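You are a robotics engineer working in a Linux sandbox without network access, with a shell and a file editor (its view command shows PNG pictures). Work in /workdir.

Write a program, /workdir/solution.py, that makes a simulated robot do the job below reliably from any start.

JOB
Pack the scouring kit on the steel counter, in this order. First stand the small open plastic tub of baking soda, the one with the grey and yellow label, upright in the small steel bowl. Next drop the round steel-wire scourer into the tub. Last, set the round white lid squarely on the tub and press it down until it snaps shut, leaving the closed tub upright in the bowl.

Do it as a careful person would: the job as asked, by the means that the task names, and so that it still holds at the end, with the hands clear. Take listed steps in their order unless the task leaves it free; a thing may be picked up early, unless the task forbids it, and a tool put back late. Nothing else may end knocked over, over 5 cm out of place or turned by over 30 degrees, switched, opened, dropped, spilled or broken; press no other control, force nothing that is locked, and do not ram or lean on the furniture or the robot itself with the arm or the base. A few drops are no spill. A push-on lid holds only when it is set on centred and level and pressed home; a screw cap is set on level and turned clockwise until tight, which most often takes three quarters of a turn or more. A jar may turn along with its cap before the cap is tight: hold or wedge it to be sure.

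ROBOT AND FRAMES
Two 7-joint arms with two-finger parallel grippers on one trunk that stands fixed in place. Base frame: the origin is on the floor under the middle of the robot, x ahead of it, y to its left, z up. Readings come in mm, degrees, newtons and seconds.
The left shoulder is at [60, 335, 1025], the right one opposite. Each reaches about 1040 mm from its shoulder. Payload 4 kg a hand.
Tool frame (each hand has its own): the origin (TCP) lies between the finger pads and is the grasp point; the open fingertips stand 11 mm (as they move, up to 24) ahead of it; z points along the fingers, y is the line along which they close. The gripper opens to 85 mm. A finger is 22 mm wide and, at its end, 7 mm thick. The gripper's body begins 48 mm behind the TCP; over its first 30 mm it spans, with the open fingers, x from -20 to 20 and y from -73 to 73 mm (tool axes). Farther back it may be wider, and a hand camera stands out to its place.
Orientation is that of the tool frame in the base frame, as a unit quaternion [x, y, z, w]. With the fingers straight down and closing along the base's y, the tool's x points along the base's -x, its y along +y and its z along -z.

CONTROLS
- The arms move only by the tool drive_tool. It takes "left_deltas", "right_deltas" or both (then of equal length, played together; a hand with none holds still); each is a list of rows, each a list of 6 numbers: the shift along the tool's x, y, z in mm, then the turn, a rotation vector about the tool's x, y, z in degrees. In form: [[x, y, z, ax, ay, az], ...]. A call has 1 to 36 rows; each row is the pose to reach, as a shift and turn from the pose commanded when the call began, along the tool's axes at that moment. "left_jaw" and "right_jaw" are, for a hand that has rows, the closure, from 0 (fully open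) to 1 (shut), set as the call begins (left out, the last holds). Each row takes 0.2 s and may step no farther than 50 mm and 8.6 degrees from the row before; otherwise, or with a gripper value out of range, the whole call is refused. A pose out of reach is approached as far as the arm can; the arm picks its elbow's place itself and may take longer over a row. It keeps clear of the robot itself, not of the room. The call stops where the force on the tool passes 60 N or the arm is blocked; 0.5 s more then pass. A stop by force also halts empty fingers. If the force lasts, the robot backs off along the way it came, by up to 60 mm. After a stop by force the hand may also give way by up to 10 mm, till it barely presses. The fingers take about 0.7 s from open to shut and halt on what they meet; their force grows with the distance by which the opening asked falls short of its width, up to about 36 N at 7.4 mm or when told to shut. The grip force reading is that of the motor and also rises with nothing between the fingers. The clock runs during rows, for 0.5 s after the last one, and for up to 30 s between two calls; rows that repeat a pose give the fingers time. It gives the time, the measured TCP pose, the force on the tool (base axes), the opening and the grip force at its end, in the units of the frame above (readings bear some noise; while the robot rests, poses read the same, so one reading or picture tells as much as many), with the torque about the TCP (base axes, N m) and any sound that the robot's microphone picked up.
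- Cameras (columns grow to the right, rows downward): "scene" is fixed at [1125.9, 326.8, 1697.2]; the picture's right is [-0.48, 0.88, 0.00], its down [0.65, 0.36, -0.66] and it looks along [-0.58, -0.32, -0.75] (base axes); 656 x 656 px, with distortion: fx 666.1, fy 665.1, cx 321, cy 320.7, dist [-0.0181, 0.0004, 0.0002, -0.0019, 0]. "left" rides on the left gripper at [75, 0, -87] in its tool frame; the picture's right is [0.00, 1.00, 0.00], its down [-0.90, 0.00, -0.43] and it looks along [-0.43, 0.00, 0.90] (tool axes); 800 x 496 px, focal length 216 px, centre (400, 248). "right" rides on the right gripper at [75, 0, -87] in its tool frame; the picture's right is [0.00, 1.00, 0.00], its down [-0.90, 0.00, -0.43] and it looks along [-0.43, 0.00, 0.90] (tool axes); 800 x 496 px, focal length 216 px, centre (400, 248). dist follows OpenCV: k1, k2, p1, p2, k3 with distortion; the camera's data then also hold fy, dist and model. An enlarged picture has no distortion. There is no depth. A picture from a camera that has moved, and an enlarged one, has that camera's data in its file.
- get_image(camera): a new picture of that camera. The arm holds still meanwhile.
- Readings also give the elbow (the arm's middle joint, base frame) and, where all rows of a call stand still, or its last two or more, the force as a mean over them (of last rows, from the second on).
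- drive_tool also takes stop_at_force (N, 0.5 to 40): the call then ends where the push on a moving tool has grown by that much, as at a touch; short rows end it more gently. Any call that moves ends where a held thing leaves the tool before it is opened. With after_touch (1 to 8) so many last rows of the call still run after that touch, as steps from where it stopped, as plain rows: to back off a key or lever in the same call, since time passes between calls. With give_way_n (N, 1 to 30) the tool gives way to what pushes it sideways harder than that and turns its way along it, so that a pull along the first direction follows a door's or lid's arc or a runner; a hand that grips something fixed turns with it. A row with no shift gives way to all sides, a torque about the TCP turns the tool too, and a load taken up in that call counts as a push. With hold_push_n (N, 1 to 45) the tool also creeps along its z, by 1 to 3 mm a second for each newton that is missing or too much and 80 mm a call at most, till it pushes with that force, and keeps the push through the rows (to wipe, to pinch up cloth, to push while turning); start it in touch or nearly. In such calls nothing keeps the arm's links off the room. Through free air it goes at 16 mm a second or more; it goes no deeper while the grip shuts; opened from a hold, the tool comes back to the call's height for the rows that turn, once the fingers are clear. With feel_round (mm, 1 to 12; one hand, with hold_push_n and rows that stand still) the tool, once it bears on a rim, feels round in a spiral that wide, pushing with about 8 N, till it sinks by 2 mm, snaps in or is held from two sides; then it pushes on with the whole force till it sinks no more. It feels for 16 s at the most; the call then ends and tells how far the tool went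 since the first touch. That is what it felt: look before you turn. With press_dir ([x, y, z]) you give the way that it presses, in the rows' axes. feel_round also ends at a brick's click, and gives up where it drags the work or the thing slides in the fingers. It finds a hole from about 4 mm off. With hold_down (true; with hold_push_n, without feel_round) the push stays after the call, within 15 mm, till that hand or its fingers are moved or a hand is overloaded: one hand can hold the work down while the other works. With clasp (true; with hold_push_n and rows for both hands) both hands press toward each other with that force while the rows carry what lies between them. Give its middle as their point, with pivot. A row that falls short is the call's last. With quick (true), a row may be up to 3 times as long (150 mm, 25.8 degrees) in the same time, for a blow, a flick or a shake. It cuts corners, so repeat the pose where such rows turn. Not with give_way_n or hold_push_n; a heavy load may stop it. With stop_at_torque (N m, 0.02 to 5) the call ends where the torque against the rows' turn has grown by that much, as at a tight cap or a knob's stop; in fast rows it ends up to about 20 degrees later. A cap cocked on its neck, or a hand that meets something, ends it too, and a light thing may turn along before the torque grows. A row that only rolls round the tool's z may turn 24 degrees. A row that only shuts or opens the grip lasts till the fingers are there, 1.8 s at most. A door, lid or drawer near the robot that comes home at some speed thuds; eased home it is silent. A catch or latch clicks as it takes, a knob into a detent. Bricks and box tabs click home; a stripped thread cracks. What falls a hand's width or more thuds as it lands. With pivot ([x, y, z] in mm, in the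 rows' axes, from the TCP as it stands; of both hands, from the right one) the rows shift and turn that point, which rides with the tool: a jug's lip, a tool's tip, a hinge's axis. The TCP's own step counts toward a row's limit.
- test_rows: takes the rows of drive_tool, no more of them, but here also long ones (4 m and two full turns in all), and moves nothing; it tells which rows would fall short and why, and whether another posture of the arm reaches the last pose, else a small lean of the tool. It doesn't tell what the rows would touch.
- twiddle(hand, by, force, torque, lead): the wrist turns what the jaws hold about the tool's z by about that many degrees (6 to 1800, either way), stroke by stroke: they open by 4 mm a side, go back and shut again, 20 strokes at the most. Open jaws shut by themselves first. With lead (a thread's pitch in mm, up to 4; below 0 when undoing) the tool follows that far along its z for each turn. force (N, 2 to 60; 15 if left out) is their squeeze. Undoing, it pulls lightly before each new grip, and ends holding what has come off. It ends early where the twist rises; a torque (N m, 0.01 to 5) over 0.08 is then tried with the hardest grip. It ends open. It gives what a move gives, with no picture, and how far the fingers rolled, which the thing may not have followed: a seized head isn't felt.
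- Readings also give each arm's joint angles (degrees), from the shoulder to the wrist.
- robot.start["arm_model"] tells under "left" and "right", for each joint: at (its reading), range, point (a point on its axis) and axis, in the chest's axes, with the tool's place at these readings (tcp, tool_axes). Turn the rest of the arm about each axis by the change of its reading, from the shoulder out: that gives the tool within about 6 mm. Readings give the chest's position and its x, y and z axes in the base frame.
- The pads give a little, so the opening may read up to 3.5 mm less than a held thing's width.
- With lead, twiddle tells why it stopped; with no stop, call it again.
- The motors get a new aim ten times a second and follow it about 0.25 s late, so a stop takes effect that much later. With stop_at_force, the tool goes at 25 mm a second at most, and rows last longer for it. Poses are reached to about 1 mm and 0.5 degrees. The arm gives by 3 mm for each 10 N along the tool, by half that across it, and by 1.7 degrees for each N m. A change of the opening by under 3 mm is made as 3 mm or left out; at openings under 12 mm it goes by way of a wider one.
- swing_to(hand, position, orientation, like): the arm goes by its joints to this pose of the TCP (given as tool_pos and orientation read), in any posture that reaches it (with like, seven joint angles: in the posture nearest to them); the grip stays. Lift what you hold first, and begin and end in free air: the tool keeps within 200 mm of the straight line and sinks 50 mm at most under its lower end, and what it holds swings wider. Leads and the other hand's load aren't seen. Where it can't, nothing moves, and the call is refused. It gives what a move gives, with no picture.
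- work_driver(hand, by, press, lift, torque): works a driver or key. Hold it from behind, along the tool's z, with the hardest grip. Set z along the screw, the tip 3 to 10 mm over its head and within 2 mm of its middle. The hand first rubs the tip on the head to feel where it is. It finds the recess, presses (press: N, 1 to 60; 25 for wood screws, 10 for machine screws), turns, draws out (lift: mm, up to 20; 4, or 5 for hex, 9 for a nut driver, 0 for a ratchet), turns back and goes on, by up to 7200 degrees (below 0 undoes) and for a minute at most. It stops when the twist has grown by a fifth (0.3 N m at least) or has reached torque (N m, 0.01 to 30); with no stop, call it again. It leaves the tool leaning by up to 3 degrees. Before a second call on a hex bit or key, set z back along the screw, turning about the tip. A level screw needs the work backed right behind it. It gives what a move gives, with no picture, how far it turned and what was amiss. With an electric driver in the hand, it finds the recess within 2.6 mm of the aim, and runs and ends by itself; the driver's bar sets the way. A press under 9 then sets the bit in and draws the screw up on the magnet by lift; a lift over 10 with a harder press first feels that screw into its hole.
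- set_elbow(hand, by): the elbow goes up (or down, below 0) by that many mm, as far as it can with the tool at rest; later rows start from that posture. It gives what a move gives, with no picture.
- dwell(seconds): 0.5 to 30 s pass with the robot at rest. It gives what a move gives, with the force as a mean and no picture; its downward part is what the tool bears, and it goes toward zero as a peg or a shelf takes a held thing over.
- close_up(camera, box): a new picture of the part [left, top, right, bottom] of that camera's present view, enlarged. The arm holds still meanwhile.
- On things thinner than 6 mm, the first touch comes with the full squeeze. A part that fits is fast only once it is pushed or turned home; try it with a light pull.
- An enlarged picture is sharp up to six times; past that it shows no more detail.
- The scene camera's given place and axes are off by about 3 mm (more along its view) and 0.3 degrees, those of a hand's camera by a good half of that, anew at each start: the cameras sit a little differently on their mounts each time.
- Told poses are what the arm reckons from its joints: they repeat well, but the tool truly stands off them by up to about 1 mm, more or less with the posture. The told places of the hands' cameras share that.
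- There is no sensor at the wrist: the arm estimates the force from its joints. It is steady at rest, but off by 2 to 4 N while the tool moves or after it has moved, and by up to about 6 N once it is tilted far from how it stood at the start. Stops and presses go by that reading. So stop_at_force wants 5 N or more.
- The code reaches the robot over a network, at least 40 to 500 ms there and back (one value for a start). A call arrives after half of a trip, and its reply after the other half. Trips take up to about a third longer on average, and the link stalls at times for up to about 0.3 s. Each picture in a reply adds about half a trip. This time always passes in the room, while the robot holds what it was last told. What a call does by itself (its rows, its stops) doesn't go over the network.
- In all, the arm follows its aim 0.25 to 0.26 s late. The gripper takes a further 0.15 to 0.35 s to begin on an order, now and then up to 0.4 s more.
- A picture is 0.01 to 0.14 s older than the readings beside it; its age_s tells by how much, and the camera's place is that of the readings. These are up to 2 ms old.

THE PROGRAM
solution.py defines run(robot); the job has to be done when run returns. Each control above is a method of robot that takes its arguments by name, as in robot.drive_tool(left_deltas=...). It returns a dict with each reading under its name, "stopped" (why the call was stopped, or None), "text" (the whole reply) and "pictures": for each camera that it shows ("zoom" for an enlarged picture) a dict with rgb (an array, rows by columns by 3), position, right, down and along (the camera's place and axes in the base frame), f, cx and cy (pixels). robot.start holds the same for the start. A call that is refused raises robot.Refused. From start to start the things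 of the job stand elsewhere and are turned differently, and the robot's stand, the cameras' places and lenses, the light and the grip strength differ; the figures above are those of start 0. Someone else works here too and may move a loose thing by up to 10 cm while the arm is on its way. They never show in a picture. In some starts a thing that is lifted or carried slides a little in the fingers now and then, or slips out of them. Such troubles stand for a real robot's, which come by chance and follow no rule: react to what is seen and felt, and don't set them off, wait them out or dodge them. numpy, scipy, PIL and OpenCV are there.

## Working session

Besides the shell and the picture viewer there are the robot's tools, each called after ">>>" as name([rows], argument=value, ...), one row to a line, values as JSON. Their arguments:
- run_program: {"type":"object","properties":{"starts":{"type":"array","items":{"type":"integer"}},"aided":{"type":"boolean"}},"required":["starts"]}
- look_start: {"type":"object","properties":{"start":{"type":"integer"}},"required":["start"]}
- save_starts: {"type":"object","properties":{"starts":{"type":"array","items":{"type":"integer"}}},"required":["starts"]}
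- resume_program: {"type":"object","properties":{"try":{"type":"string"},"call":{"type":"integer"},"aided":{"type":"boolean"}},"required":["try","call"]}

Start 0 reads:
t: 0.0
left_tool_pos: [423.9, 177.6, 1126.7]
left_orientation: [0.0, 1.0, 0.0, 0.0]
left_contact_force: [0.0, 0.0, 0.0]
left_wrist_torque: [0.0, 0.0, 0.0]
left_grip_width: 85.1
left_grip_force: 0.1
left_joint angles: [-0.5, 13.2, -30.4, 78.5, 6.7, 90.0, 150.8]
left_elbow: [152.8, 337.2, 1435.1]
right_tool_pos: [331.1, -179.2, 1208.9]
right_orientation: [-0.002, 1.0, -0.002, 0.0]
right_contact_force: [0.0, 0.0, 0.0]
right_wrist_torque: [0.0, 0.0, 0.0]
right_grip_width: 85.1
right_grip_force: 0.0
right_joint angles: [32.8, 0.6, 3.8, 76.0, 0.1, 103.5, 151.3]
right_elbow: [67.0, -331.9, 1446.1]
chest position: [0.0, -0.1, 1024.9]
chest axes: [[1.0, -0.0002, 0.0], [0.0002, 1.0, 0.0], [0.0, 0.0, 1.0]]
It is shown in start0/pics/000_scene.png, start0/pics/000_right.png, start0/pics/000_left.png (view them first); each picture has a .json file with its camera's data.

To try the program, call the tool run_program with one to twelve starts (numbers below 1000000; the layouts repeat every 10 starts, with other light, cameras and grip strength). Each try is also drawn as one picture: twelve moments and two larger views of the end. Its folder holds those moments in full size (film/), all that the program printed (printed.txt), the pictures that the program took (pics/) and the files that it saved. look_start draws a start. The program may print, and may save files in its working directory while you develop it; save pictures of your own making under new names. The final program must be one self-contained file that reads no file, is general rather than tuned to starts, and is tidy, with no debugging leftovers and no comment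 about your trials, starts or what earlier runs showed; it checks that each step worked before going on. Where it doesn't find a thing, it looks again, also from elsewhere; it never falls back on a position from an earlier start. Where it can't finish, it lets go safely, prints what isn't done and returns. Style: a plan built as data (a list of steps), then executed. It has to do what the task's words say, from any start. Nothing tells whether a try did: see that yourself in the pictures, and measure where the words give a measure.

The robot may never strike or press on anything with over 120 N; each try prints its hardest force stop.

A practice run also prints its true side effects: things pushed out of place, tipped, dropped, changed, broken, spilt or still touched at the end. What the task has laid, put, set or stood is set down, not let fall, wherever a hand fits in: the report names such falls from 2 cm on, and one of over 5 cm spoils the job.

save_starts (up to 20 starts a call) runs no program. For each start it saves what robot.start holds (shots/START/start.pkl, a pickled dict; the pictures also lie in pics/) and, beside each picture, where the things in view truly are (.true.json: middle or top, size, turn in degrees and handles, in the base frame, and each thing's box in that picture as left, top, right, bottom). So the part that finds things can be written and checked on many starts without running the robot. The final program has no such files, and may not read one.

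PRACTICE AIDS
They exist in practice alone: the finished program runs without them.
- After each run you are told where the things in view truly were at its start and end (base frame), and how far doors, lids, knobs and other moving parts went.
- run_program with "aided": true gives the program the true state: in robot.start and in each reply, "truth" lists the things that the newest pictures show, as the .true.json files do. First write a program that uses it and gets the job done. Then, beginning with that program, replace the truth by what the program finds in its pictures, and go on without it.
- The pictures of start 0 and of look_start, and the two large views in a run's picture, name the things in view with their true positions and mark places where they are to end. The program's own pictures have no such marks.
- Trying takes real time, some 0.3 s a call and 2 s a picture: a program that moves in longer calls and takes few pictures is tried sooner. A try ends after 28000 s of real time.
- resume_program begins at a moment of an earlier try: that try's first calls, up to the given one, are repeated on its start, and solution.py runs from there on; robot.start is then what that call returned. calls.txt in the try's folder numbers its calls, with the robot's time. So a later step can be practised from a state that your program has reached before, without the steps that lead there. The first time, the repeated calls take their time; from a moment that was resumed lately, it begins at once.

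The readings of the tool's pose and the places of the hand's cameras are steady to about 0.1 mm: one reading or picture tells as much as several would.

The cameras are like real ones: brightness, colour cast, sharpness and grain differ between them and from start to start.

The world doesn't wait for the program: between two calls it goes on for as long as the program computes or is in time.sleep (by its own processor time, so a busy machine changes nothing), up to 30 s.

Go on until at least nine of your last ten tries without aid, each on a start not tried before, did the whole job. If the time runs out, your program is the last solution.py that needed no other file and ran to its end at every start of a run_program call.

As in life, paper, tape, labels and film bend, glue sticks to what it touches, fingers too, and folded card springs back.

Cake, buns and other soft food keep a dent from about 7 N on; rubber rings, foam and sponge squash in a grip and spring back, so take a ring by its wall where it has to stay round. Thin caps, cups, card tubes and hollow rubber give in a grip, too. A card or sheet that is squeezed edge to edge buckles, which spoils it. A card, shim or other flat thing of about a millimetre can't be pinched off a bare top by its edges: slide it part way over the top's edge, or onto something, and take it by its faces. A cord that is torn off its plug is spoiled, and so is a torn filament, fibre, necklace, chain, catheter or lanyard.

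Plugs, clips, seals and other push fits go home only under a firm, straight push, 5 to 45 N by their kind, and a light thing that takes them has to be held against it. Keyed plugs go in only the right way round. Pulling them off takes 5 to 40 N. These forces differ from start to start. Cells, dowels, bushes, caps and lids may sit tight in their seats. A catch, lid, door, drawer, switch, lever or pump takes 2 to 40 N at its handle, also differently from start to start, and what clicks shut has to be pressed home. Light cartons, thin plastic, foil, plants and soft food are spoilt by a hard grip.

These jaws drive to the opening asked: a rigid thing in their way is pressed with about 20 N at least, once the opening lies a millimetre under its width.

```bash
cd /workdir; ls -laR . | head -50; cat start0/pics/*.json; nproc; python3 -c "import cv2, scipy, numpy; print(cv2.__version__, scipy.__version__, numpy.__version__)"
```

```text
.:
total 16
drwxr-xr-x  4 agent agent 4096 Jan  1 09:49 .
drwxr-xr-x 22 root  root  4096 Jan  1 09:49 ..
drwxr-xr-x  2 agent agent 4096 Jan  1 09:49 pics
drwxr-xr-x  3 agent agent 4096 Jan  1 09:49 start0

./pics:
total 8
drwxr-xr-x 2 agent agent 4096 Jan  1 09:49 .
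drwxr-xr-x 4 agent agent 4096 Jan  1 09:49 ..

./start0:
total 12
drwxr-xr-x 3 agent agent 4096 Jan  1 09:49 .
drwxr-xr-x 4 agent agent 4096 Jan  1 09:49 ..
drwxr-xr-x 2 agent agent 4096 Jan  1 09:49 pics

./start0/pics:
total 1656
drwxr-xr-x 2 agent agent   4096 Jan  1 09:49 .
drwxr-xr-x 3 agent agent   4096 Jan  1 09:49 ..
-rw-r--r-- 1 agent agent    195 Jan  1  1970 000_left.json
-rw-r--r-- 1 agent agent 577046 Jan  1  1970 000_left.png
-rw-r--r-- 1 agent agent    196 Jan  1  1970 000_right.json
-rw-r--r-- 1 agent agent 471802 Jan  1  1970 000_right.png
-rw-r--r-- 1 agent agent    275 Jan  1  1970 000_scene.json
-rw-r--r-- 1 agent agent 620319 Jan  1  1970 000_scene.png
{"position": [349.6, 177.3, 1213.8], "right": [0.0005, 1.0, -0.0006], "down": [0.9028, -0.0001, 0.4302], "along": [0.4302, -0.0007, -0.9028], "f": 215.7, "cx": 400.0, "cy": 248.0, "age_s": 0.055}{"position": [256.0, -179.0, 1296.2], "right": [-0.0031, 1.0, -0.0041], "down": [0.9031, 0.0046, 0.4293], "along": [0.4293, -0.0024, -0.9031], "f": 215.7, "cx": 400.0, "cy": 248.0, "age_s": 0.048}{"position": [1125.9, 326.8, 1697.2], "right": [-0.4837, 0.8752, 0.0], "down": [0.6546, 0.3618, -0.6637], "along": [-0.5809, -0.3211, -0.748], "f": 666.1, "cx": 321.0, "cy": 320.7, "fy": 665.1, "dist": [-0.0181, 0.0004, 0.0002, -0.0019, 0], "model": "radial", "age_s": 0.038}2
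4.12.0 1.16.1 2.3.5
```

View /workdir/start0/pics/000_scene.png

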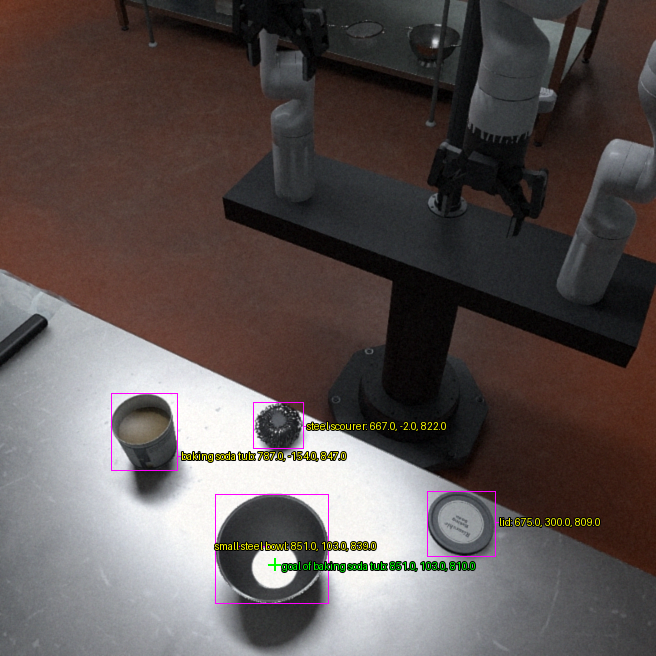

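View /workdir/start0/pics/000_right.png

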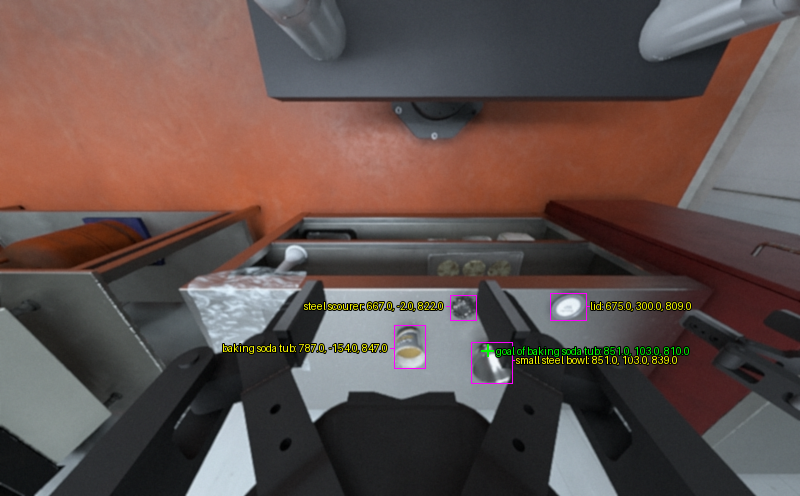

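View /workdir/start0/pics/000_left.png

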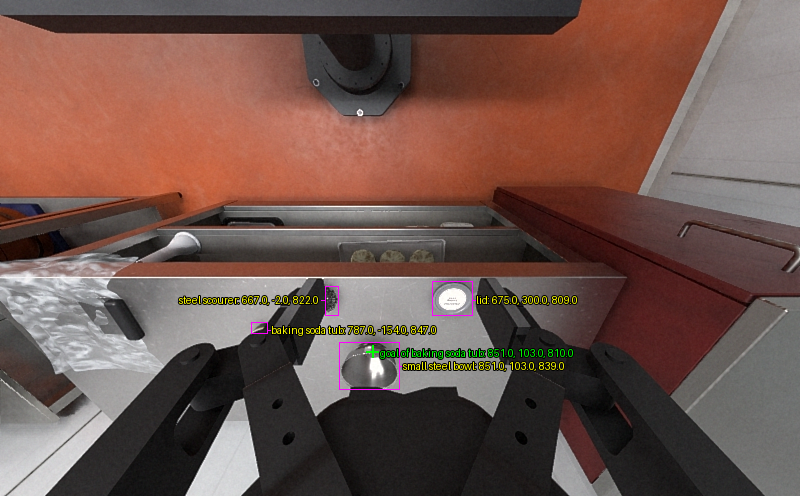

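>>> save_starts(starts=[0,1,2,3,4,5,6,7,8,9,10,11,12,13,14,15,16,17,18,19])

```text
shots/0: start.pkl, pics/000_scene.true.json, pics/000_right.true.json, pics/000_left.true.json
shots/1: start.pkl, pics/000_scene.true.json, pics/000_right.true.json, pics/000_left.true.json
shots/2: start.pkl, pics/000_scene.true.json, pics/000_right.true.json, pics/000_left.true.json
shots/3: start.pkl, pics/000_scene.true.json, pics/000_right.true.json, pics/000_left.true.json
shots/4: start.pkl, pics/000_scene.true.json, pics/000_right.true.json, pics/000_left.true.json
shots/5: start.pkl, pics/000_scene.true.json, pics/000_right.true.json, pics/000_left.true.json
shots/6: start.pkl, pics/000_scene.true.json, pics/000_right.true.json, pics/000_left.true.json
shots/7: start.pkl, pics/000_scene.true.json, pics/000_right.true.json, pics/000_left.true.json
shots/8: start.pkl, pics/000_scene.true.json, pics/000_right.true.json, pics/000_left.true.json
shots/9: start.pkl, pics/000_scene.true.json, pics/000_right.true.json, pics/000_left.true.json
shots/10: start.pkl, pics/000_scene.true.json, pics/000_right.true.json, pics/000_left.true.json
shots/11: start.pkl, pics/000_scene.true.json, pics/000_right.true.json, pics/000_left.true.json
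shots/12: start.pkl, pics/000_scene.true.json, pics/000_right.true.json, pics/000_left.true.json
shots/13: start.pkl, pics/000_scene.true.json, pics/000_right.true.json, pics/000_left.true.json
shots/14: start.pkl, pics/000_scene.true.json, pics/000_right.true.json, pics/000_left.true.json
shots/15: start.pkl, pics/000_scene.true.json, pics/000_right.true.json, pics/000_left.true.json
shots/16: start.pkl, pics/000_scene.true.json, pics/000_right.true.json, pics/000_left.true.json
shots/17: start.pkl, pics/000_scene.true.json, pics/000_right.true.json, pics/000_left.true.json
shots/18: start.pkl, pics/000_scene.true.json, pics/000_right.true.json, pics/000_left.true.json
shots/19: start.pkl, pics/000_scene.true.json, pics/000_right.true.json, pics/000_left.true.json
```

```bash
cd /workdir; ls shots/0 shots/0/pics; cat shots/0/pics/000_scene.true.json; echo; python3 -c "
import pickle
s=pickle.load(open('shots/0/start.pkl','rb'))
for k,v in s.items():
    if k=='pictures':
        for c,p in v.items(): print(c,{a:(b if a!='rgb' else b.shape) for a,b in p.items()})
    else: print(k,':',v)
"
```

```text
shots/0:
pics
start.pkl

shots/0/pics:
000_left.json
000_left.png
000_left.true.json
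000_right.json
000_right.png
000_right.true.json
000_scene.json
000_scene.png
000_scene.true.json
{"time_s": 0.0, "things": [{"name": "baking soda tub", "centre": [787.0, -154.0, 847.0], "size": [86.0, 86.0, 85.0], "yaw": -60.0, "tilt": 0, "foot_top_z": [804.0, 890.0], "box": [111, 393, 177, 470]}, {"name": "small steel bowl", "centre": [851.0, 103.0, 839.0], "size": [143.0, 141.0, 69.0], "yaw": -41.0, "tilt": 0, "foot_top_z": [804.0, 873.0], "box": [215, 494, 328, 603]}, {"name": "steel scourer", "centre": [667.0, -2.0, 822.0], "size": [74.0, 74.0, 35.0], "yaw": 145.0, "tilt": 0, "foot_top_z": [804.0, 839.0], "box": [253, 402, 303, 448]}, {"name": "lid", "centre": [675.0, 300.0, 809.0], "size": [94.0, 94.0, 10.0], "yaw": -90.0, "tilt": 0, "foot_top_z": [804.0, 814.0], "box": [427, 491, 495, 556]}]}
stopped : None
text : t: 0.0
left_tool_pos: [423.9, 177.6, 1126.7]
left_orientation: [0.0, 1.0, 0.0, 0.0]
left_contact_force: [0.0, 0.0, 0.0]
left_wrist_torque: [0.0, 0.0, 0.0]
left_grip_width: 85.1
left_grip_force: 0.1
left_joint angles: [-0.5, 13.2, -30.4, 78.5, 6.7, 90.0, 150.8]
left_elbow: [152.8, 337.2, 1435.1]
right_tool_pos: [331.1, -179.2, 1208.9]
right_orientation: [-0.002, 1.0, -0.002, 0.0]
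right_contact_force: [0.0, 0.0, 0.0]
right_wrist_torque: [0.0, 0.0, 0.0]
right_grip_width: 85.1
right_grip_force: 0.0
right_joint angles: [32.8, 0.6, 3.8, 76.0, 0.1, 103.5, 151.3]
right_elbow: [67.0, -331.9, 1446.1]
chest position: [0.0, -0.1, 1024.9]
chest axes: [[1.0, -0.0002, 0.0], [0.0002, 1.0, 0.0], [0.0, 0.0, 1.0]]
t : 0.0
left_tool_pos : [423.9, 177.6, 1126.7]
left_orientation : [0.0, 1.0, 0.0, 0.0]
left_contact_force : [0.0, 0.0, 0.0]
left_wrist_torque : [0.0, 0.0, 0.0]
left_grip_width : 85.1
left_grip_force : 0.1
left_joint angles : [-0.5, 13.2, -30.4, 78.5, 6.7, 90.0, 150.8]
left_elbow : [152.8, 337.2, 1435.1]
right_tool_pos : [331.1, -179.2, 1208.9]
right_orientation : [-0.002, 1.0, -0.002, 0.0]
right_contact_force : [0.0, 0.0, 0.0]
right_wrist_torque : [0.0, 0.0, 0.0]
right_grip_width : 85.1
right_grip_force : 0.0
right_joint angles : [32.8, 0.6, 3.8, 76.0, 0.1, 103.5, 151.3]
right_elbow : [67.0, -331.9, 1446.1]
chest position : [0.0, -0.1, 1024.9]
chest axes : [[1.0, -0.0002, 0.0], [0.0002, 1.0, 0.0], [0.0, 0.0, 1.0]]
scene {'position': array([1125.9,  326.8, 1697.2]), 'right': array([-0.4837,  0.8752,  0.    ]), 'down': array([ 0.6546,  0.3618, -0.6637]), 'along': array([-0.5809, -0.3211, -0.748 ]), 'f': 666.1, 'cx': 321.0, 'cy': 320.7, 'fy': 665.1, 'dist': array([-0.0181,  0.0004,  0.0002, -0.0019,  0.    ]), 'model': 'radial', 'age_s': 0.038, 'rgb': (656, 656, 3)}
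right {'position': array([ 256. , -179. , 1296.2]), 'right': array([-0.0031,  1.    , -0.0041]), 'down': array([0.9031, 0.0046, 0.4293]), 'along': array([ 0.4293, -0.0024, -0.9031]), 'f': 215.7, 'cx': 400.0, 'cy': 248.0, 'age_s': 0.048, 'rgb': (496, 800, 3)}
left {'position': array([ 349.6,  177.3, 1213.8]), 'right': array([ 5.e-04,  1.e+00, -6.e-04]), 'down': array([ 9.028e-01, -1.000e-04,  4.302e-01]), 'along': array([ 4.302e-01, -7.000e-04, -9.028e-01]), 'f': 215.7, 'cx': 400.0, 'cy': 248.0, 'age_s': 0.055, 'rgb': (496, 800, 3)}
arm_model : {'left': {'at': [-0.48, 13.21, -30.41, 78.54, 6.67, 90.01, 150.76], 'range': [[-175.0, 175.0], [-126.0, 126.0], [-175.0, 175.0], [2.0, 145.0], [-175.0, 175.0], [-117.0, 117.0], [-175.0, 175.0]], 'point': [[60.0, 330.0, -128.4], [60.0, 335.4, 0.0], [108.0, 342.2, 204.8], [153.0, 337.0, 410.4], [331.7, 229.7, 411.2], [424.1, 177.7, 411.2], [424.0, 177.6, 243.7]], 'axis': [[0.0, 0.0, -1.0], [-0.0084, 1.0, 0.0], [0.2286, 0.0019, 0.9735], [0.4854, 0.8666, -0.1157], [0.8725, -0.4887, 0.0003], [0.4887, 0.8725, 0.0004], [0.0003, 0.0003, -1.0]], 'slides': [False, False, False, False, False, False, False], 'tcp': [424.1, 177.7, 101.7], 'tool_axes': [[-1.0, 0.0003, -0.0003], [0.0003, 1.0, 0.0003], [0.0003, 0.0003, -1.0]]}, 'right': {'at': [32.77, 0.59, 3.8, 76.01, 0.12, 103.51, 151.26], 'range': [[-175.0, 175.0], [-126.0, 126.0], [-175.0, 175.0], [2.0, 145.0], [-175.0, 175.0], [-117.0, 117.0], [-175.0, 175.0]], 'point': [[60.0, -330.0, -128.4], [62.9, -334.5, 0.0], [68.2, -338.7, 210.4], [66.9, -331.9, 420.7], [241.2, -228.2, 469.0], [331.3, -178.1, 493.5], [331.2, -178.5, 326.1]], 'axis': [[0.0, 0.0, 1.0], [-0.5412, 0.8409, 0.0], [-0.0087, -0.0056, -0.9999], [-0.4842, 0.8749, -0.0007], [-0.8511, -0.4712, -0.2316], [-0.4838, 0.8752, -0.0028],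 [0.0004, 0.0034, 1.0]], 'slides': [False, False, False, False, False, False, False], 'tcp': [331.1, -179.0, 184.1], 'tool_axes': [[-1.0, -0.0035, 0.0004], [-0.0035, 1.0, -0.0034], [-0.0004, -0.0034, -1.0]]}}
```

```bash
cd /workdir; python3 -c "
import pickle,json,numpy as np
from PIL import Image
for i in range(20):
    s=pickle.load(open(f'shots/{i}/start.pkl','rb'))
    print(i,'L',s['left_tool_pos'],'R',s['right_tool_pos'],'chest',s['chest position'],'cam',s['pictures']['scene']['position'],s['pictures']['scene']['along'],s['pictures']['scene']['f'],s['pictures']['scene']['rgb'].shape,s['pictures']['left']['f'])
    d={}
    for c in ['scene','left','right']:
        for t in json.load(open(f'shots/{i}/pics/000_{c}.true.json'))['things']:
            d.setdefault(t['name'],(t,[]))[1].append(c)
    for n,(t,c) in sorted(d.items()): print('    ',n,t['centre'],t['size'],t['yaw'],t['foot_top_z'],c)
for k in range(2):
  ims=[np.array(Image.fromarray(pickle.load(open(f'shots/{i}/start.pkl','rb'))['pictures']['scene']['rgb']).resize((492,492))) for i in range(10*k,10*k+10)]
  ims+= [ims[0]*0]*2
  Image.fromarray(np.vstack([np.hstack(ims[j*4:j*4+4]) for j in range(3)])).save(f'm{k}.png')
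"
```

```text
0 L [423.9, 177.6, 1126.7] R [331.1, -179.2, 1208.9] chest [0.0, -0.1, 1024.9] cam [1125.9  326.8 1697.2] [-0.5809 -0.3211 -0.748 ] 666.1 (656, 656, 3) 215.7
     baking soda tub [787.0, -154.0, 847.0] [86.0, 86.0, 85.0] -60.0 [804.0, 890.0] ['scene', 'left', 'right']
     lid [675.0, 300.0, 809.0] [94.0, 94.0, 10.0] -90.0 [804.0, 814.0] ['scene', 'left', 'right']
     small steel bowl [851.0, 103.0, 839.0] [143.0, 141.0, 69.0] -41.0 [804.0, 873.0] ['scene', 'left', 'right']
     steel scourer [667.0, -2.0, 822.0] [74.0, 74.0, 35.0] 145.0 [804.0, 839.0] ['scene', 'left', 'right']
1 L [411.6, 205.2, 1141.2] R [430.7, -160.8, 1105.0] chest [0.1, 0.1, 1024.7] cam [ 890.  -592.2 1582.7] [-0.3096  0.6072 -0.7317] 643.1 (656, 656, 3) 215.7
     baking soda tub [802.0, -23.0, 847.0] [86.0, 86.0, 85.0] -35.0 [804.0, 890.0] ['scene', 'left', 'right']
     lid [600.0, 334.0, 809.0] [94.0, 94.0, 10.0] -90.0 [804.0, 814.0] ['scene', 'left', 'right']
     small steel bowl [534.0, 158.0, 839.0] [143.0, 141.0, 69.0] -38.0 [804.0, 873.0] ['scene', 'left', 'right']
     steel scourer [649.0, -311.0, 822.0] [74.0, 74.0, 35.0] 45.0 [804.0, 839.0] ['scene', 'left', 'right']
2 L [410.9, 205.6, 1152.0] R [434.4, -151.5, 1110.9] chest [-0.1, 0.2, 1024.7] cam [ 710.4 -656.  1676.8] [-0.0805  0.6323 -0.7705] 698.4 (656, 656, 3) 215.7
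     baking soda tub [797.0, -9.0, 847.0] [86.0, 86.0, 85.0] -98.0 [804.0, 890.0] ['scene', 'left', 'right']
     lid [539.0, 300.0, 809.0] [94.0, 94.0, 10.0] -90.0 [804.0, 814.0] ['scene', 'left', 'right']
     small steel bowl [808.0, 171.0, 839.0] [143.0, 141.0, 69.0] 39.0 [804.0, 873.0] ['scene', 'left', 'right']
     steel scourer [540.0, -329.0, 822.0] [74.0, 74.0, 35.0] 13.0 [804.0, 839.0] ['scene', 'left', 'right']
3 L [368.4, 75.1, 1185.2] R [403.8, -220.5, 1124.7] chest [0.1, 0.0, 1024.9] cam [ 204.3  467.1 1618.2] [ 0.4265 -0.5286 -0.7339] 657.5 (656, 656, 3) 215.7
     baking soda tub [654.0, -219.0, 847.0] [86.0, 86.0, 85.0] -14.0 [804.0, 890.0] ['scene', 'left', 'right']
     lid [513.0, 200.0, 809.0] [94.0, 94.0, 10.0] -90.0 [804.0, 814.0] ['scene', 'left', 'right']
     small steel bowl [810.0, 90.0, 839.0] [143.0, 141.0, 69.0] -25.0 [804.0, 873.0] ['scene', 'left', 'right']
     steel scourer [670.0, -90.0, 822.0] [74.0, 74.0, 35.0] 31.0 [804.0, 839.0] ['scene', 'left', 'right']
4 L [399.9, 226.5, 1139.4] R [430.8, -159.1, 1111.8] chest [0.1, 0.1, 1024.9] cam [1013.8  719.4 1487.7] [-0.4062 -0.6744 -0.6166] 750.6 (656, 656, 3) 215.7
     baking soda tub [693.0, 85.0, 847.0] [86.0, 86.0, 85.0] -143.0 [804.0, 890.0] ['scene', 'left', 'right']
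     lid [685.0, 250.0, 809.0] [94.0, 94.0, 10.0] -90.0 [804.0, 814.0] ['scene', 'left', 'right']
     small steel bowl [865.0, 295.0, 839.0] [143.0, 141.0, 69.0] -118.0 [804.0, 873.0] ['scene', 'left', 'right']
     steel scourer [824.0, -186.0, 822.0] [74.0, 74.0, 35.0] -128.0 [804.0, 839.0] ['scene', 'left', 'right']
5 L [418.6, 190.1, 1123.6] R [402.5, -222.6, 1135.0] chest [0.2, 0.0, 1024.8] cam [1018.8  334.8 1675.9] [-0.4679 -0.4424 -0.7651] 606.6 (656, 656, 3) 215.7
     baking soda tub [620.0, 0.0, 847.0] [86.0, 86.0, 85.0] -171.0 [804.0, 890.0] ['scene', 'left', 'right']
     lid [668.0, 200.0, 809.0] [94.0, 94.0, 10.0] -90.0 [804.0, 814.0] ['scene', 'left', 'right']
     small steel bowl [763.0, -36.0, 839.0] [143.0, 141.0, 69.0] -91.0 [804.0, 873.0] ['scene', 'left', 'right']
     steel scourer [762.0, -475.0, 822.0] [74.0, 74.0, 35.0] 82.0 [804.0, 839.0] ['scene', 'left', 'right']
6 L [345.0, 151.2, 1163.6] R [339.4, -162.5, 1167.7] chest [-0.0, -0.1, 1024.7] cam [1171.6  523.4 1607.3] [-0.5392 -0.5423 -0.6443] 677.5 (656, 656, 3) 215.7
     baking soda tub [968.0, -35.0, 847.0] [86.0, 86.0, 85.0] -25.0 [804.0, 890.0] ['scene', 'left', 'right']
     small steel bowl [771.0, 132.0, 839.0] [143.0, 141.0, 69.0] -29.0 [804.0, 873.0] ['scene', 'left', 'right']
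     steel scourer [814.0, -54.0, 822.0] [74.0, 74.0, 35.0] 29.0 [804.0, 839.0] ['scene', 'left', 'right']
7 L [367.4, 79.5, 1189.9] R [388.6, -246.5, 1152.8] chest [-0.0, 0.2, 1024.7] cam [1010.  -507.2 1657.6] [-0.4198  0.4676 -0.7779] 611.0 (656, 656, 3) 215.7
     baking soda tub [827.0, -165.0, 847.0] [86.0, 86.0, 85.0] 49.0 [804.0, 890.0] ['scene', 'left', 'right']
     small steel bowl [798.0, 170.0, 839.0] [143.0, 141.0, 69.0] -80.0 [804.0, 873.0] ['scene', 'left', 'right']
     steel scourer [741.0, -327.0, 822.0] [74.0, 74.0, 35.0] -34.0 [804.0, 839.0] ['scene', 'left', 'right']
8 L [356.2, 120.6, 1158.6] R [331.2, -179.6, 1198.3] chest [-0.1, 0.1, 1024.8] cam [ 761.4 -681.9 1506.6] [-0.2522  0.7304 -0.6347] 705.0 (656, 656, 3) 215.7
     baking soda tub [712.0, -172.0, 847.0] [86.0, 86.0, 85.0] 130.0 [804.0, 890.0] ['scene', 'left', 'right']
     lid [518.0, 250.0, 809.0] [94.0, 94.0, 10.0] -90.0 [804.0, 814.0] ['scene', 'left', 'right']
     small steel bowl [762.0, 263.0, 839.0] [143.0, 141.0, 69.0] -17.0 [804.0, 873.0] ['scene', 'left', 'right']
     steel scourer [421.0, -304.0, 822.0] [74.0, 74.0, 35.0] 135.0 [804.0, 839.0] ['scene', 'left', 'right']
9 L [341.1, 158.7, 1205.6] R [351.8, -133.4, 1196.2] chest [-0.0, -0.2, 1024.7] cam [1024.3  631.8 1550.1] [-0.4357 -0.6472 -0.6255] 671.5 (656, 656, 3) 215.7
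     baking soda tub [731.0, -91.0, 847.0] [86.0, 86.0, 85.0] -61.0 [804.0, 890.0] ['scene', 'left', 'right']
     small steel bowl [928.0, 161.0, 839.0] [143.0, 141.0, 69.0] 102.0 [804.0, 873.0] ['scene', 'left', 'right']
     steel scourer [853.0, -106.0, 822.0] [74.0, 74.0, 35.0] -32.0 [804.0, 839.0] ['scene', 'left', 'right']
10 L [442.4, 126.3, 1118.7] R [412.5, -203.1, 1151.2] chest [-0.1, 0.0, 1024.8] cam [1020.  -461.6 1597.5] [-0.4516  0.4953 -0.7421] 663.0 (656, 656, 3) 215.7
     baking soda tub [787.0, -154.0, 847.0] [86.0, 86.0, 85.0] -60.0 [804.0, 890.0] ['scene', 'left', 'right']
     lid [675.0, 300.0, 809.0] [94.0, 94.0, 10.0] -90.0 [804.0, 814.0] ['scene', 'left', 'right']
     small steel bowl [851.0, 103.0, 839.0] [143.0, 141.0, 69.0] -41.0 [804.0, 873.0] ['scene', 'left', 'right']
     steel scourer [667.0, -2.0, 822.0] [74.0, 74.0, 35.0] 145.0 [804.0, 839.0] ['scene', 'left', 'right']
11 L [402.9, 221.6, 1153.8] R [339.6, -161.8, 1167.1] chest [0.1, 0.1, 1024.7] cam [ 573.4 -661.4 1596.3] [-0.0138  0.6774 -0.7355] 655.3 (656, 656, 3) 215.7
     baking soda tub [802.0, -23.0, 847.0] [86.0, 86.0, 85.0] -34.0 [804.0, 890.0] ['scene', 'left', 'right']
     lid [600.0, 334.0, 809.0] [94.0, 94.0, 10.0] -90.0 [804.0, 814.0] ['scene', 'left', 'right']
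     small steel bowl [534.0, 158.0, 839.0] [143.0, 141.0, 69.0] -38.0 [804.0, 873.0] ['scene', 'left', 'right']
     steel scourer [649.0, -311.0, 822.0] [74.0, 74.0, 35.0] 45.0 [804.0, 839.0] ['scene', 'left', 'right']
12 L [335.8, 168.6, 1172.8] R [418.0, -190.6, 1142.4] chest [0.0, -0.1, 1024.9] cam [ 946.8  632.6 1530.6] [-0.4678 -0.6181 -0.6317] 632.6 (656, 656, 3) 215.7
     baking soda tub [797.0, -9.0, 847.0] [86.0, 86.0, 85.0] -98.0 [804.0, 890.0] ['scene', 'left', 'right']
     lid [539.0, 300.0, 809.0] [94.0, 94.0, 10.0] -90.0 [804.0, 814.0] ['scene', 'left', 'right']
     small steel bowl [808.0, 171.0, 839.0] [143.0, 141.0, 69.0] 39.0 [804.0, 873.0] ['scene', 'left', 'right']
     steel scourer [540.0, -329.0, 822.0] [74.0, 74.0, 35.0] 13.0 [804.0, 839.0] ['scene', 'left', 'right']
13 L [433.0, 154.3, 1106.5] R [397.8, -231.3, 1168.8] chest [0.1, -0.2, 1024.8] cam [ 795.2 -893.5 1829.3] [-0.1612  0.6971 -0.6986] 877.7 (656, 656, 3) 215.7
     baking soda tub [654.0, -219.0, 847.0] [86.0, 86.0, 85.0] -14.0 [804.0, 890.0] ['scene', 'left', 'right']
     lid [513.0, 200.0, 809.0] [94.0, 94.0, 10.0] -90.0 [804.0, 814.0] ['scene', 'left', 'right']
     small steel bowl [810.0, 90.0, 839.0] [143.0, 141.0, 69.0] -25.0 [804.0, 873.0] ['scene', 'left', 'right']
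     steel scourer [670.0, -90.0, 822.0] [74.0, 74.0, 35.0] 31.0 [804.0, 839.0] ['scene', 'left', 'right']
14 L [376.0, 265.0, 1163.8] R [353.9, -127.5, 1198.9] chest [0.1, 0.2, 1024.6] cam [ 873.1  550.1 1723.2] [-0.3018 -0.4947 -0.815 ] 605.2 (656, 656, 3) 215.7
     baking soda tub [693.0, 85.0, 847.0] [86.0, 86.0, 85.0] -143.0 [804.0, 890.0] ['scene', 'left', 'right']
     small steel bowl [865.0, 295.0, 839.0] [143.0, 141.0, 69.0] -118.0 [804.0, 873.0] ['scene', 'left', 'right']
     steel scourer [824.0, -186.0, 822.0] [74.0, 74.0, 35.0] -128.0 [804.0, 839.0] ['scene', 'left', 'right']
15 L [353.5, 130.3, 1193.8] R [403.5, -220.6, 1178.4] chest [-0.0, 0.1, 1024.9] cam [ 933.7 -838.9 1503.2] [-0.3427  0.6984 -0.6283] 588.0 (656, 656, 3) 215.7
     baking soda tub [620.0, 0.0, 847.0] [86.0, 86.0, 85.0] -171.0 [804.0, 890.0] ['scene', 'left', 'right']
     small steel bowl [763.0, -36.0, 839.0] [143.0, 141.0, 69.0] -91.0 [804.0, 873.0] ['scene', 'left', 'right']
     steel scourer [762.0, -475.0, 822.0] [74.0, 74.0, 35.0] 82.0 [804.0, 839.0] ['scene', 'left', 'right']
16 L [337.2, 166.8, 1206.0] R [360.6, -107.0, 1143.9] chest [-0.1, -0.0, 1024.9] cam [ 122.7  614.9 1427.9] [ 0.5798 -0.6856 -0.4402] 678.3 (656, 656, 3) 215.7
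     baking soda tub [968.0, -35.0, 847.0] [86.0, 86.0, 85.0] -25.0 [804.0, 890.0] ['scene', 'left', 'right']
     small steel bowl [771.0, 132.0, 839.0] [143.0, 141.0, 69.0] -29.0 [804.0, 873.0] ['scene', 'left', 'right']
     steel scourer [814.0, -54.0, 822.0] [74.0, 74.0, 35.0] 29.0 [804.0, 839.0] ['scene', 'left', 'right']
17 L [422.9, 180.6, 1137.4] R [407.2, -213.4, 1116.4] chest [-0.0, -0.1, 1024.7] cam [ 788.  -702.  1573.9] [-0.1965  0.6672 -0.7185] 657.7 (656, 656, 3) 215.7
     baking soda tub [827.0, -165.0, 847.0] [86.0, 86.0, 85.0] 49.0 [804.0, 890.0] ['scene', 'left', 'right']
     lid [624.0, 300.0, 809.0] [94.0, 94.0, 10.0] -90.0 [804.0, 814.0] ['scene', 'left', 'right']
     small steel bowl [798.0, 170.0, 839.0] [143.0, 141.0, 69.0] -80.0 [804.0, 873.0] ['scene', 'left', 'right']
     steel scourer [741.0, -327.0, 822.0] [74.0, 74.0, 35.0] -34.0 [804.0, 839.0] ['scene', 'left', 'right']
18 L [440.6, 131.5, 1080.6] R [382.9, -255.5, 1145.9] chest [0.1, -0.0, 1024.9] cam [ 725.1  713.  1467.7] [-0.2643 -0.746  -0.6113] 626.0 (656, 656, 3) 215.7
     baking soda tub [712.0, -172.0, 847.0] [86.0, 86.0, 85.0] 130.0 [804.0, 890.0] ['scene', 'left', 'right']
     lid [518.0, 250.0, 809.0] [94.0, 94.0, 10.0] -90.0 [804.0, 814.0] ['scene', 'left', 'right']
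     small steel bowl [762.0, 263.0, 839.0] [143.0, 141.0, 69.0] -17.0 [804.0, 873.0] ['scene', 'left', 'right']
     steel scourer [421.0, -304.0, 822.0] [74.0, 74.0, 35.0] 135.0 [804.0, 839.0] ['scene', 'left', 'right']
19 L [357.4, 118.9, 1184.7] R [435.1, -147.1, 1080.9] chest [0.0, -0.1, 1024.8] cam [ 981.2 -464.2 1592.5] [-0.3504  0.5815 -0.7342] 629.1 (656, 656, 3) 215.7
     baking soda tub [731.0, -91.0, 847.0] [86.0, 86.0, 85.0] -61.0 [804.0, 890.0] ['scene', 'left', 'right']
     small steel bowl [928.0, 161.0, 839.0] [143.0, 141.0, 69.0] 102.0 [804.0, 873.0] ['scene', 'left', 'right']
     steel scourer [853.0, -106.0, 822.0] [74.0, 74.0, 35.0] -32.0 [804.0, 839.0] ['scene', 'left', 'right']
```

View /workdir/m0.png

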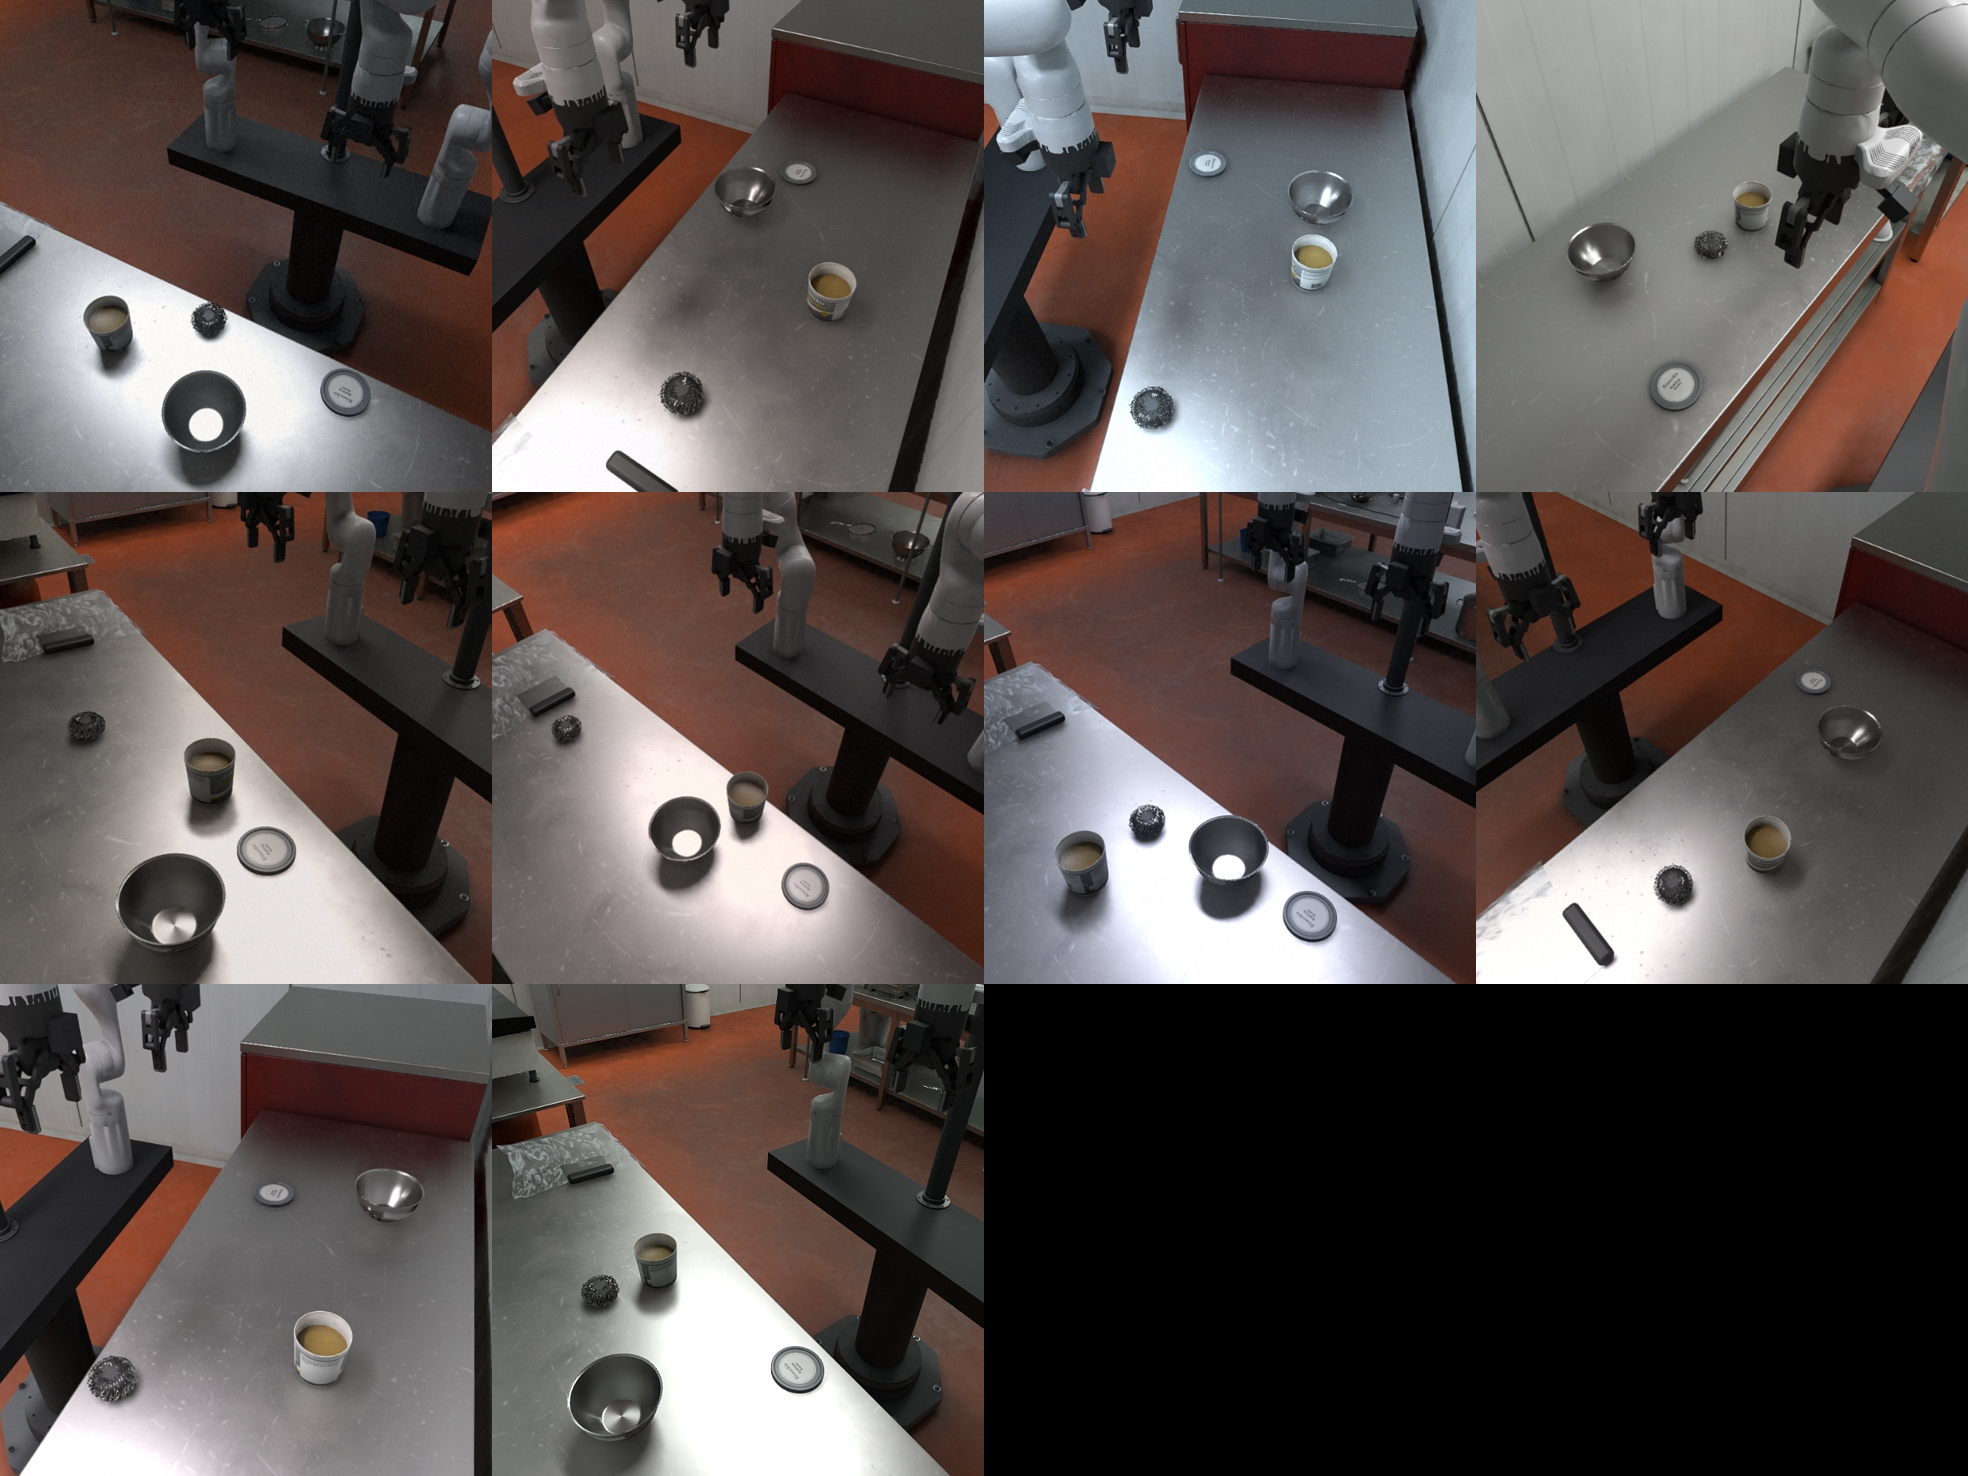

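View /workdir/m1.png

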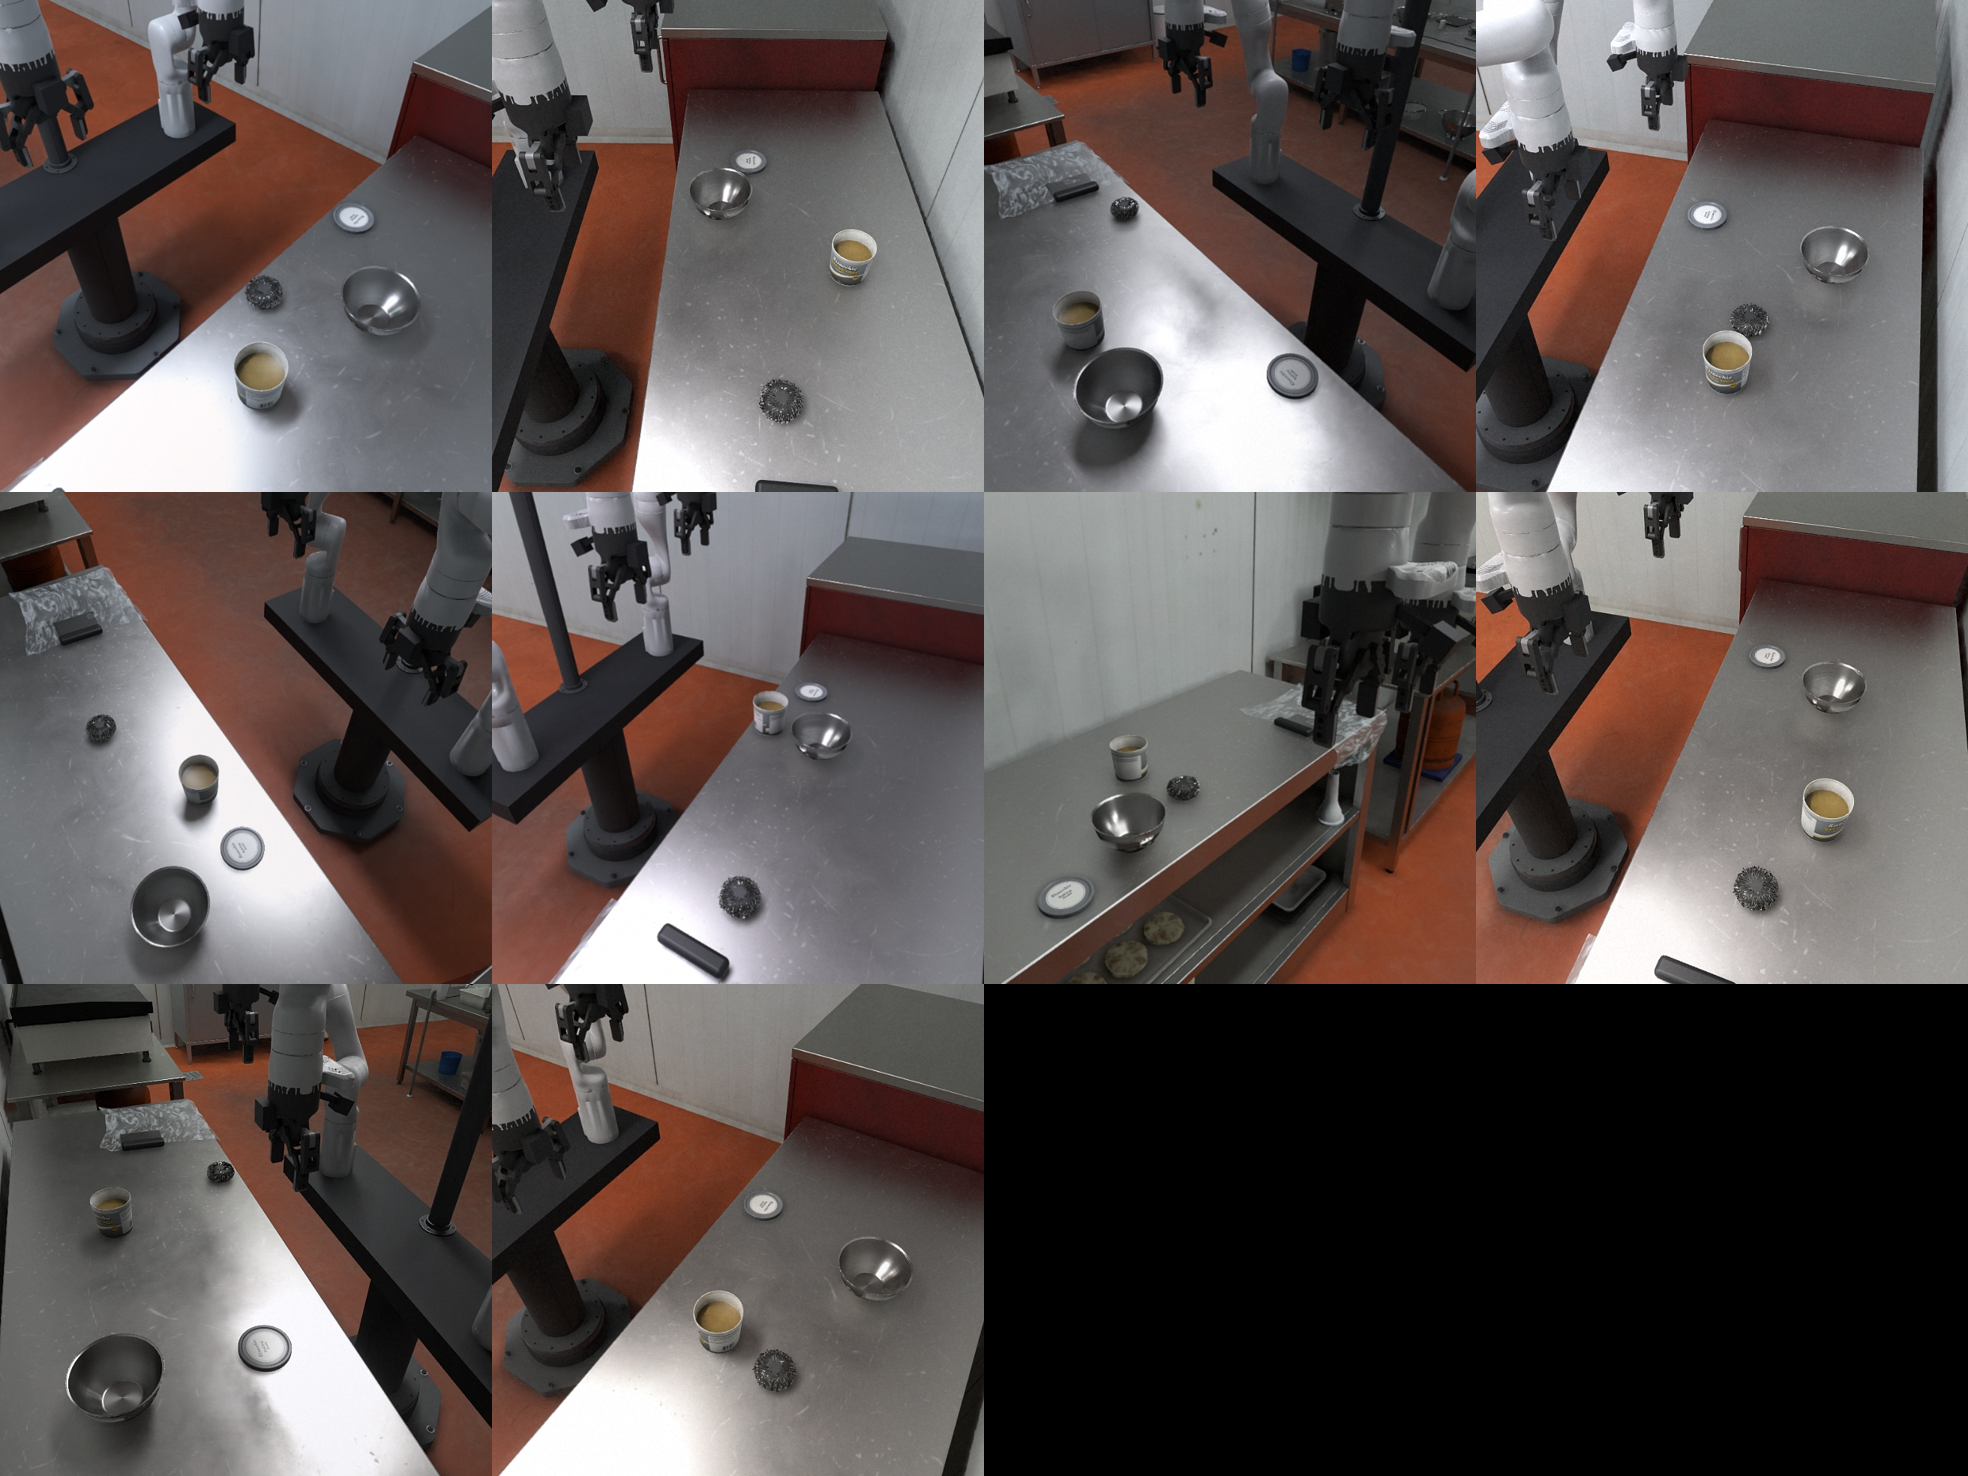

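```bash
cd /workdir; cat > solution.py <<'EOF'
import numpy as np, json
def run(robot):
    tr = robot.start.get("truth")
    print(json.dumps(tr)[:3000])
    P = robot.start["pictures"]["scene"]
    def proj(p):
        d=np.array(p)-P["position"]; z=d@P["along"]
        return P["cx"]+P["f"]*(d@P["right"])/z, P["cy"]+P["f"]*(d@P["down"])/z
    for p,h in [((968,-35,847),40),((771,132,839),60),((814,-54,822),35),((690,300,809),50),((337,166,1290),170)]:
        u,v=proj(p)
        box=[max(0,u-h),max(0,v-h),min(656,u+h),min(656,v+h)]
        r=robot.close_up(camera="scene",box=[int(b) for b in box])
        print(r["text"]); print({k:{a:(b if a!='rgb' else b.shape) for a,b in v.items()} for k,v in r["pictures"].items()})
    r=robot.drive_tool(left_deltas=[[0,0,-5,0,0,0]])
    print(r["text"], list(r.keys()), list(r["pictures"].keys()))
    r=robot.test_rows(left_deltas=[[-700,0,200,0,0,0]])
    print(r)
    print([a for a in dir(robot) if not a.startswith('_')])
EOF
```

```text
(no output)
```

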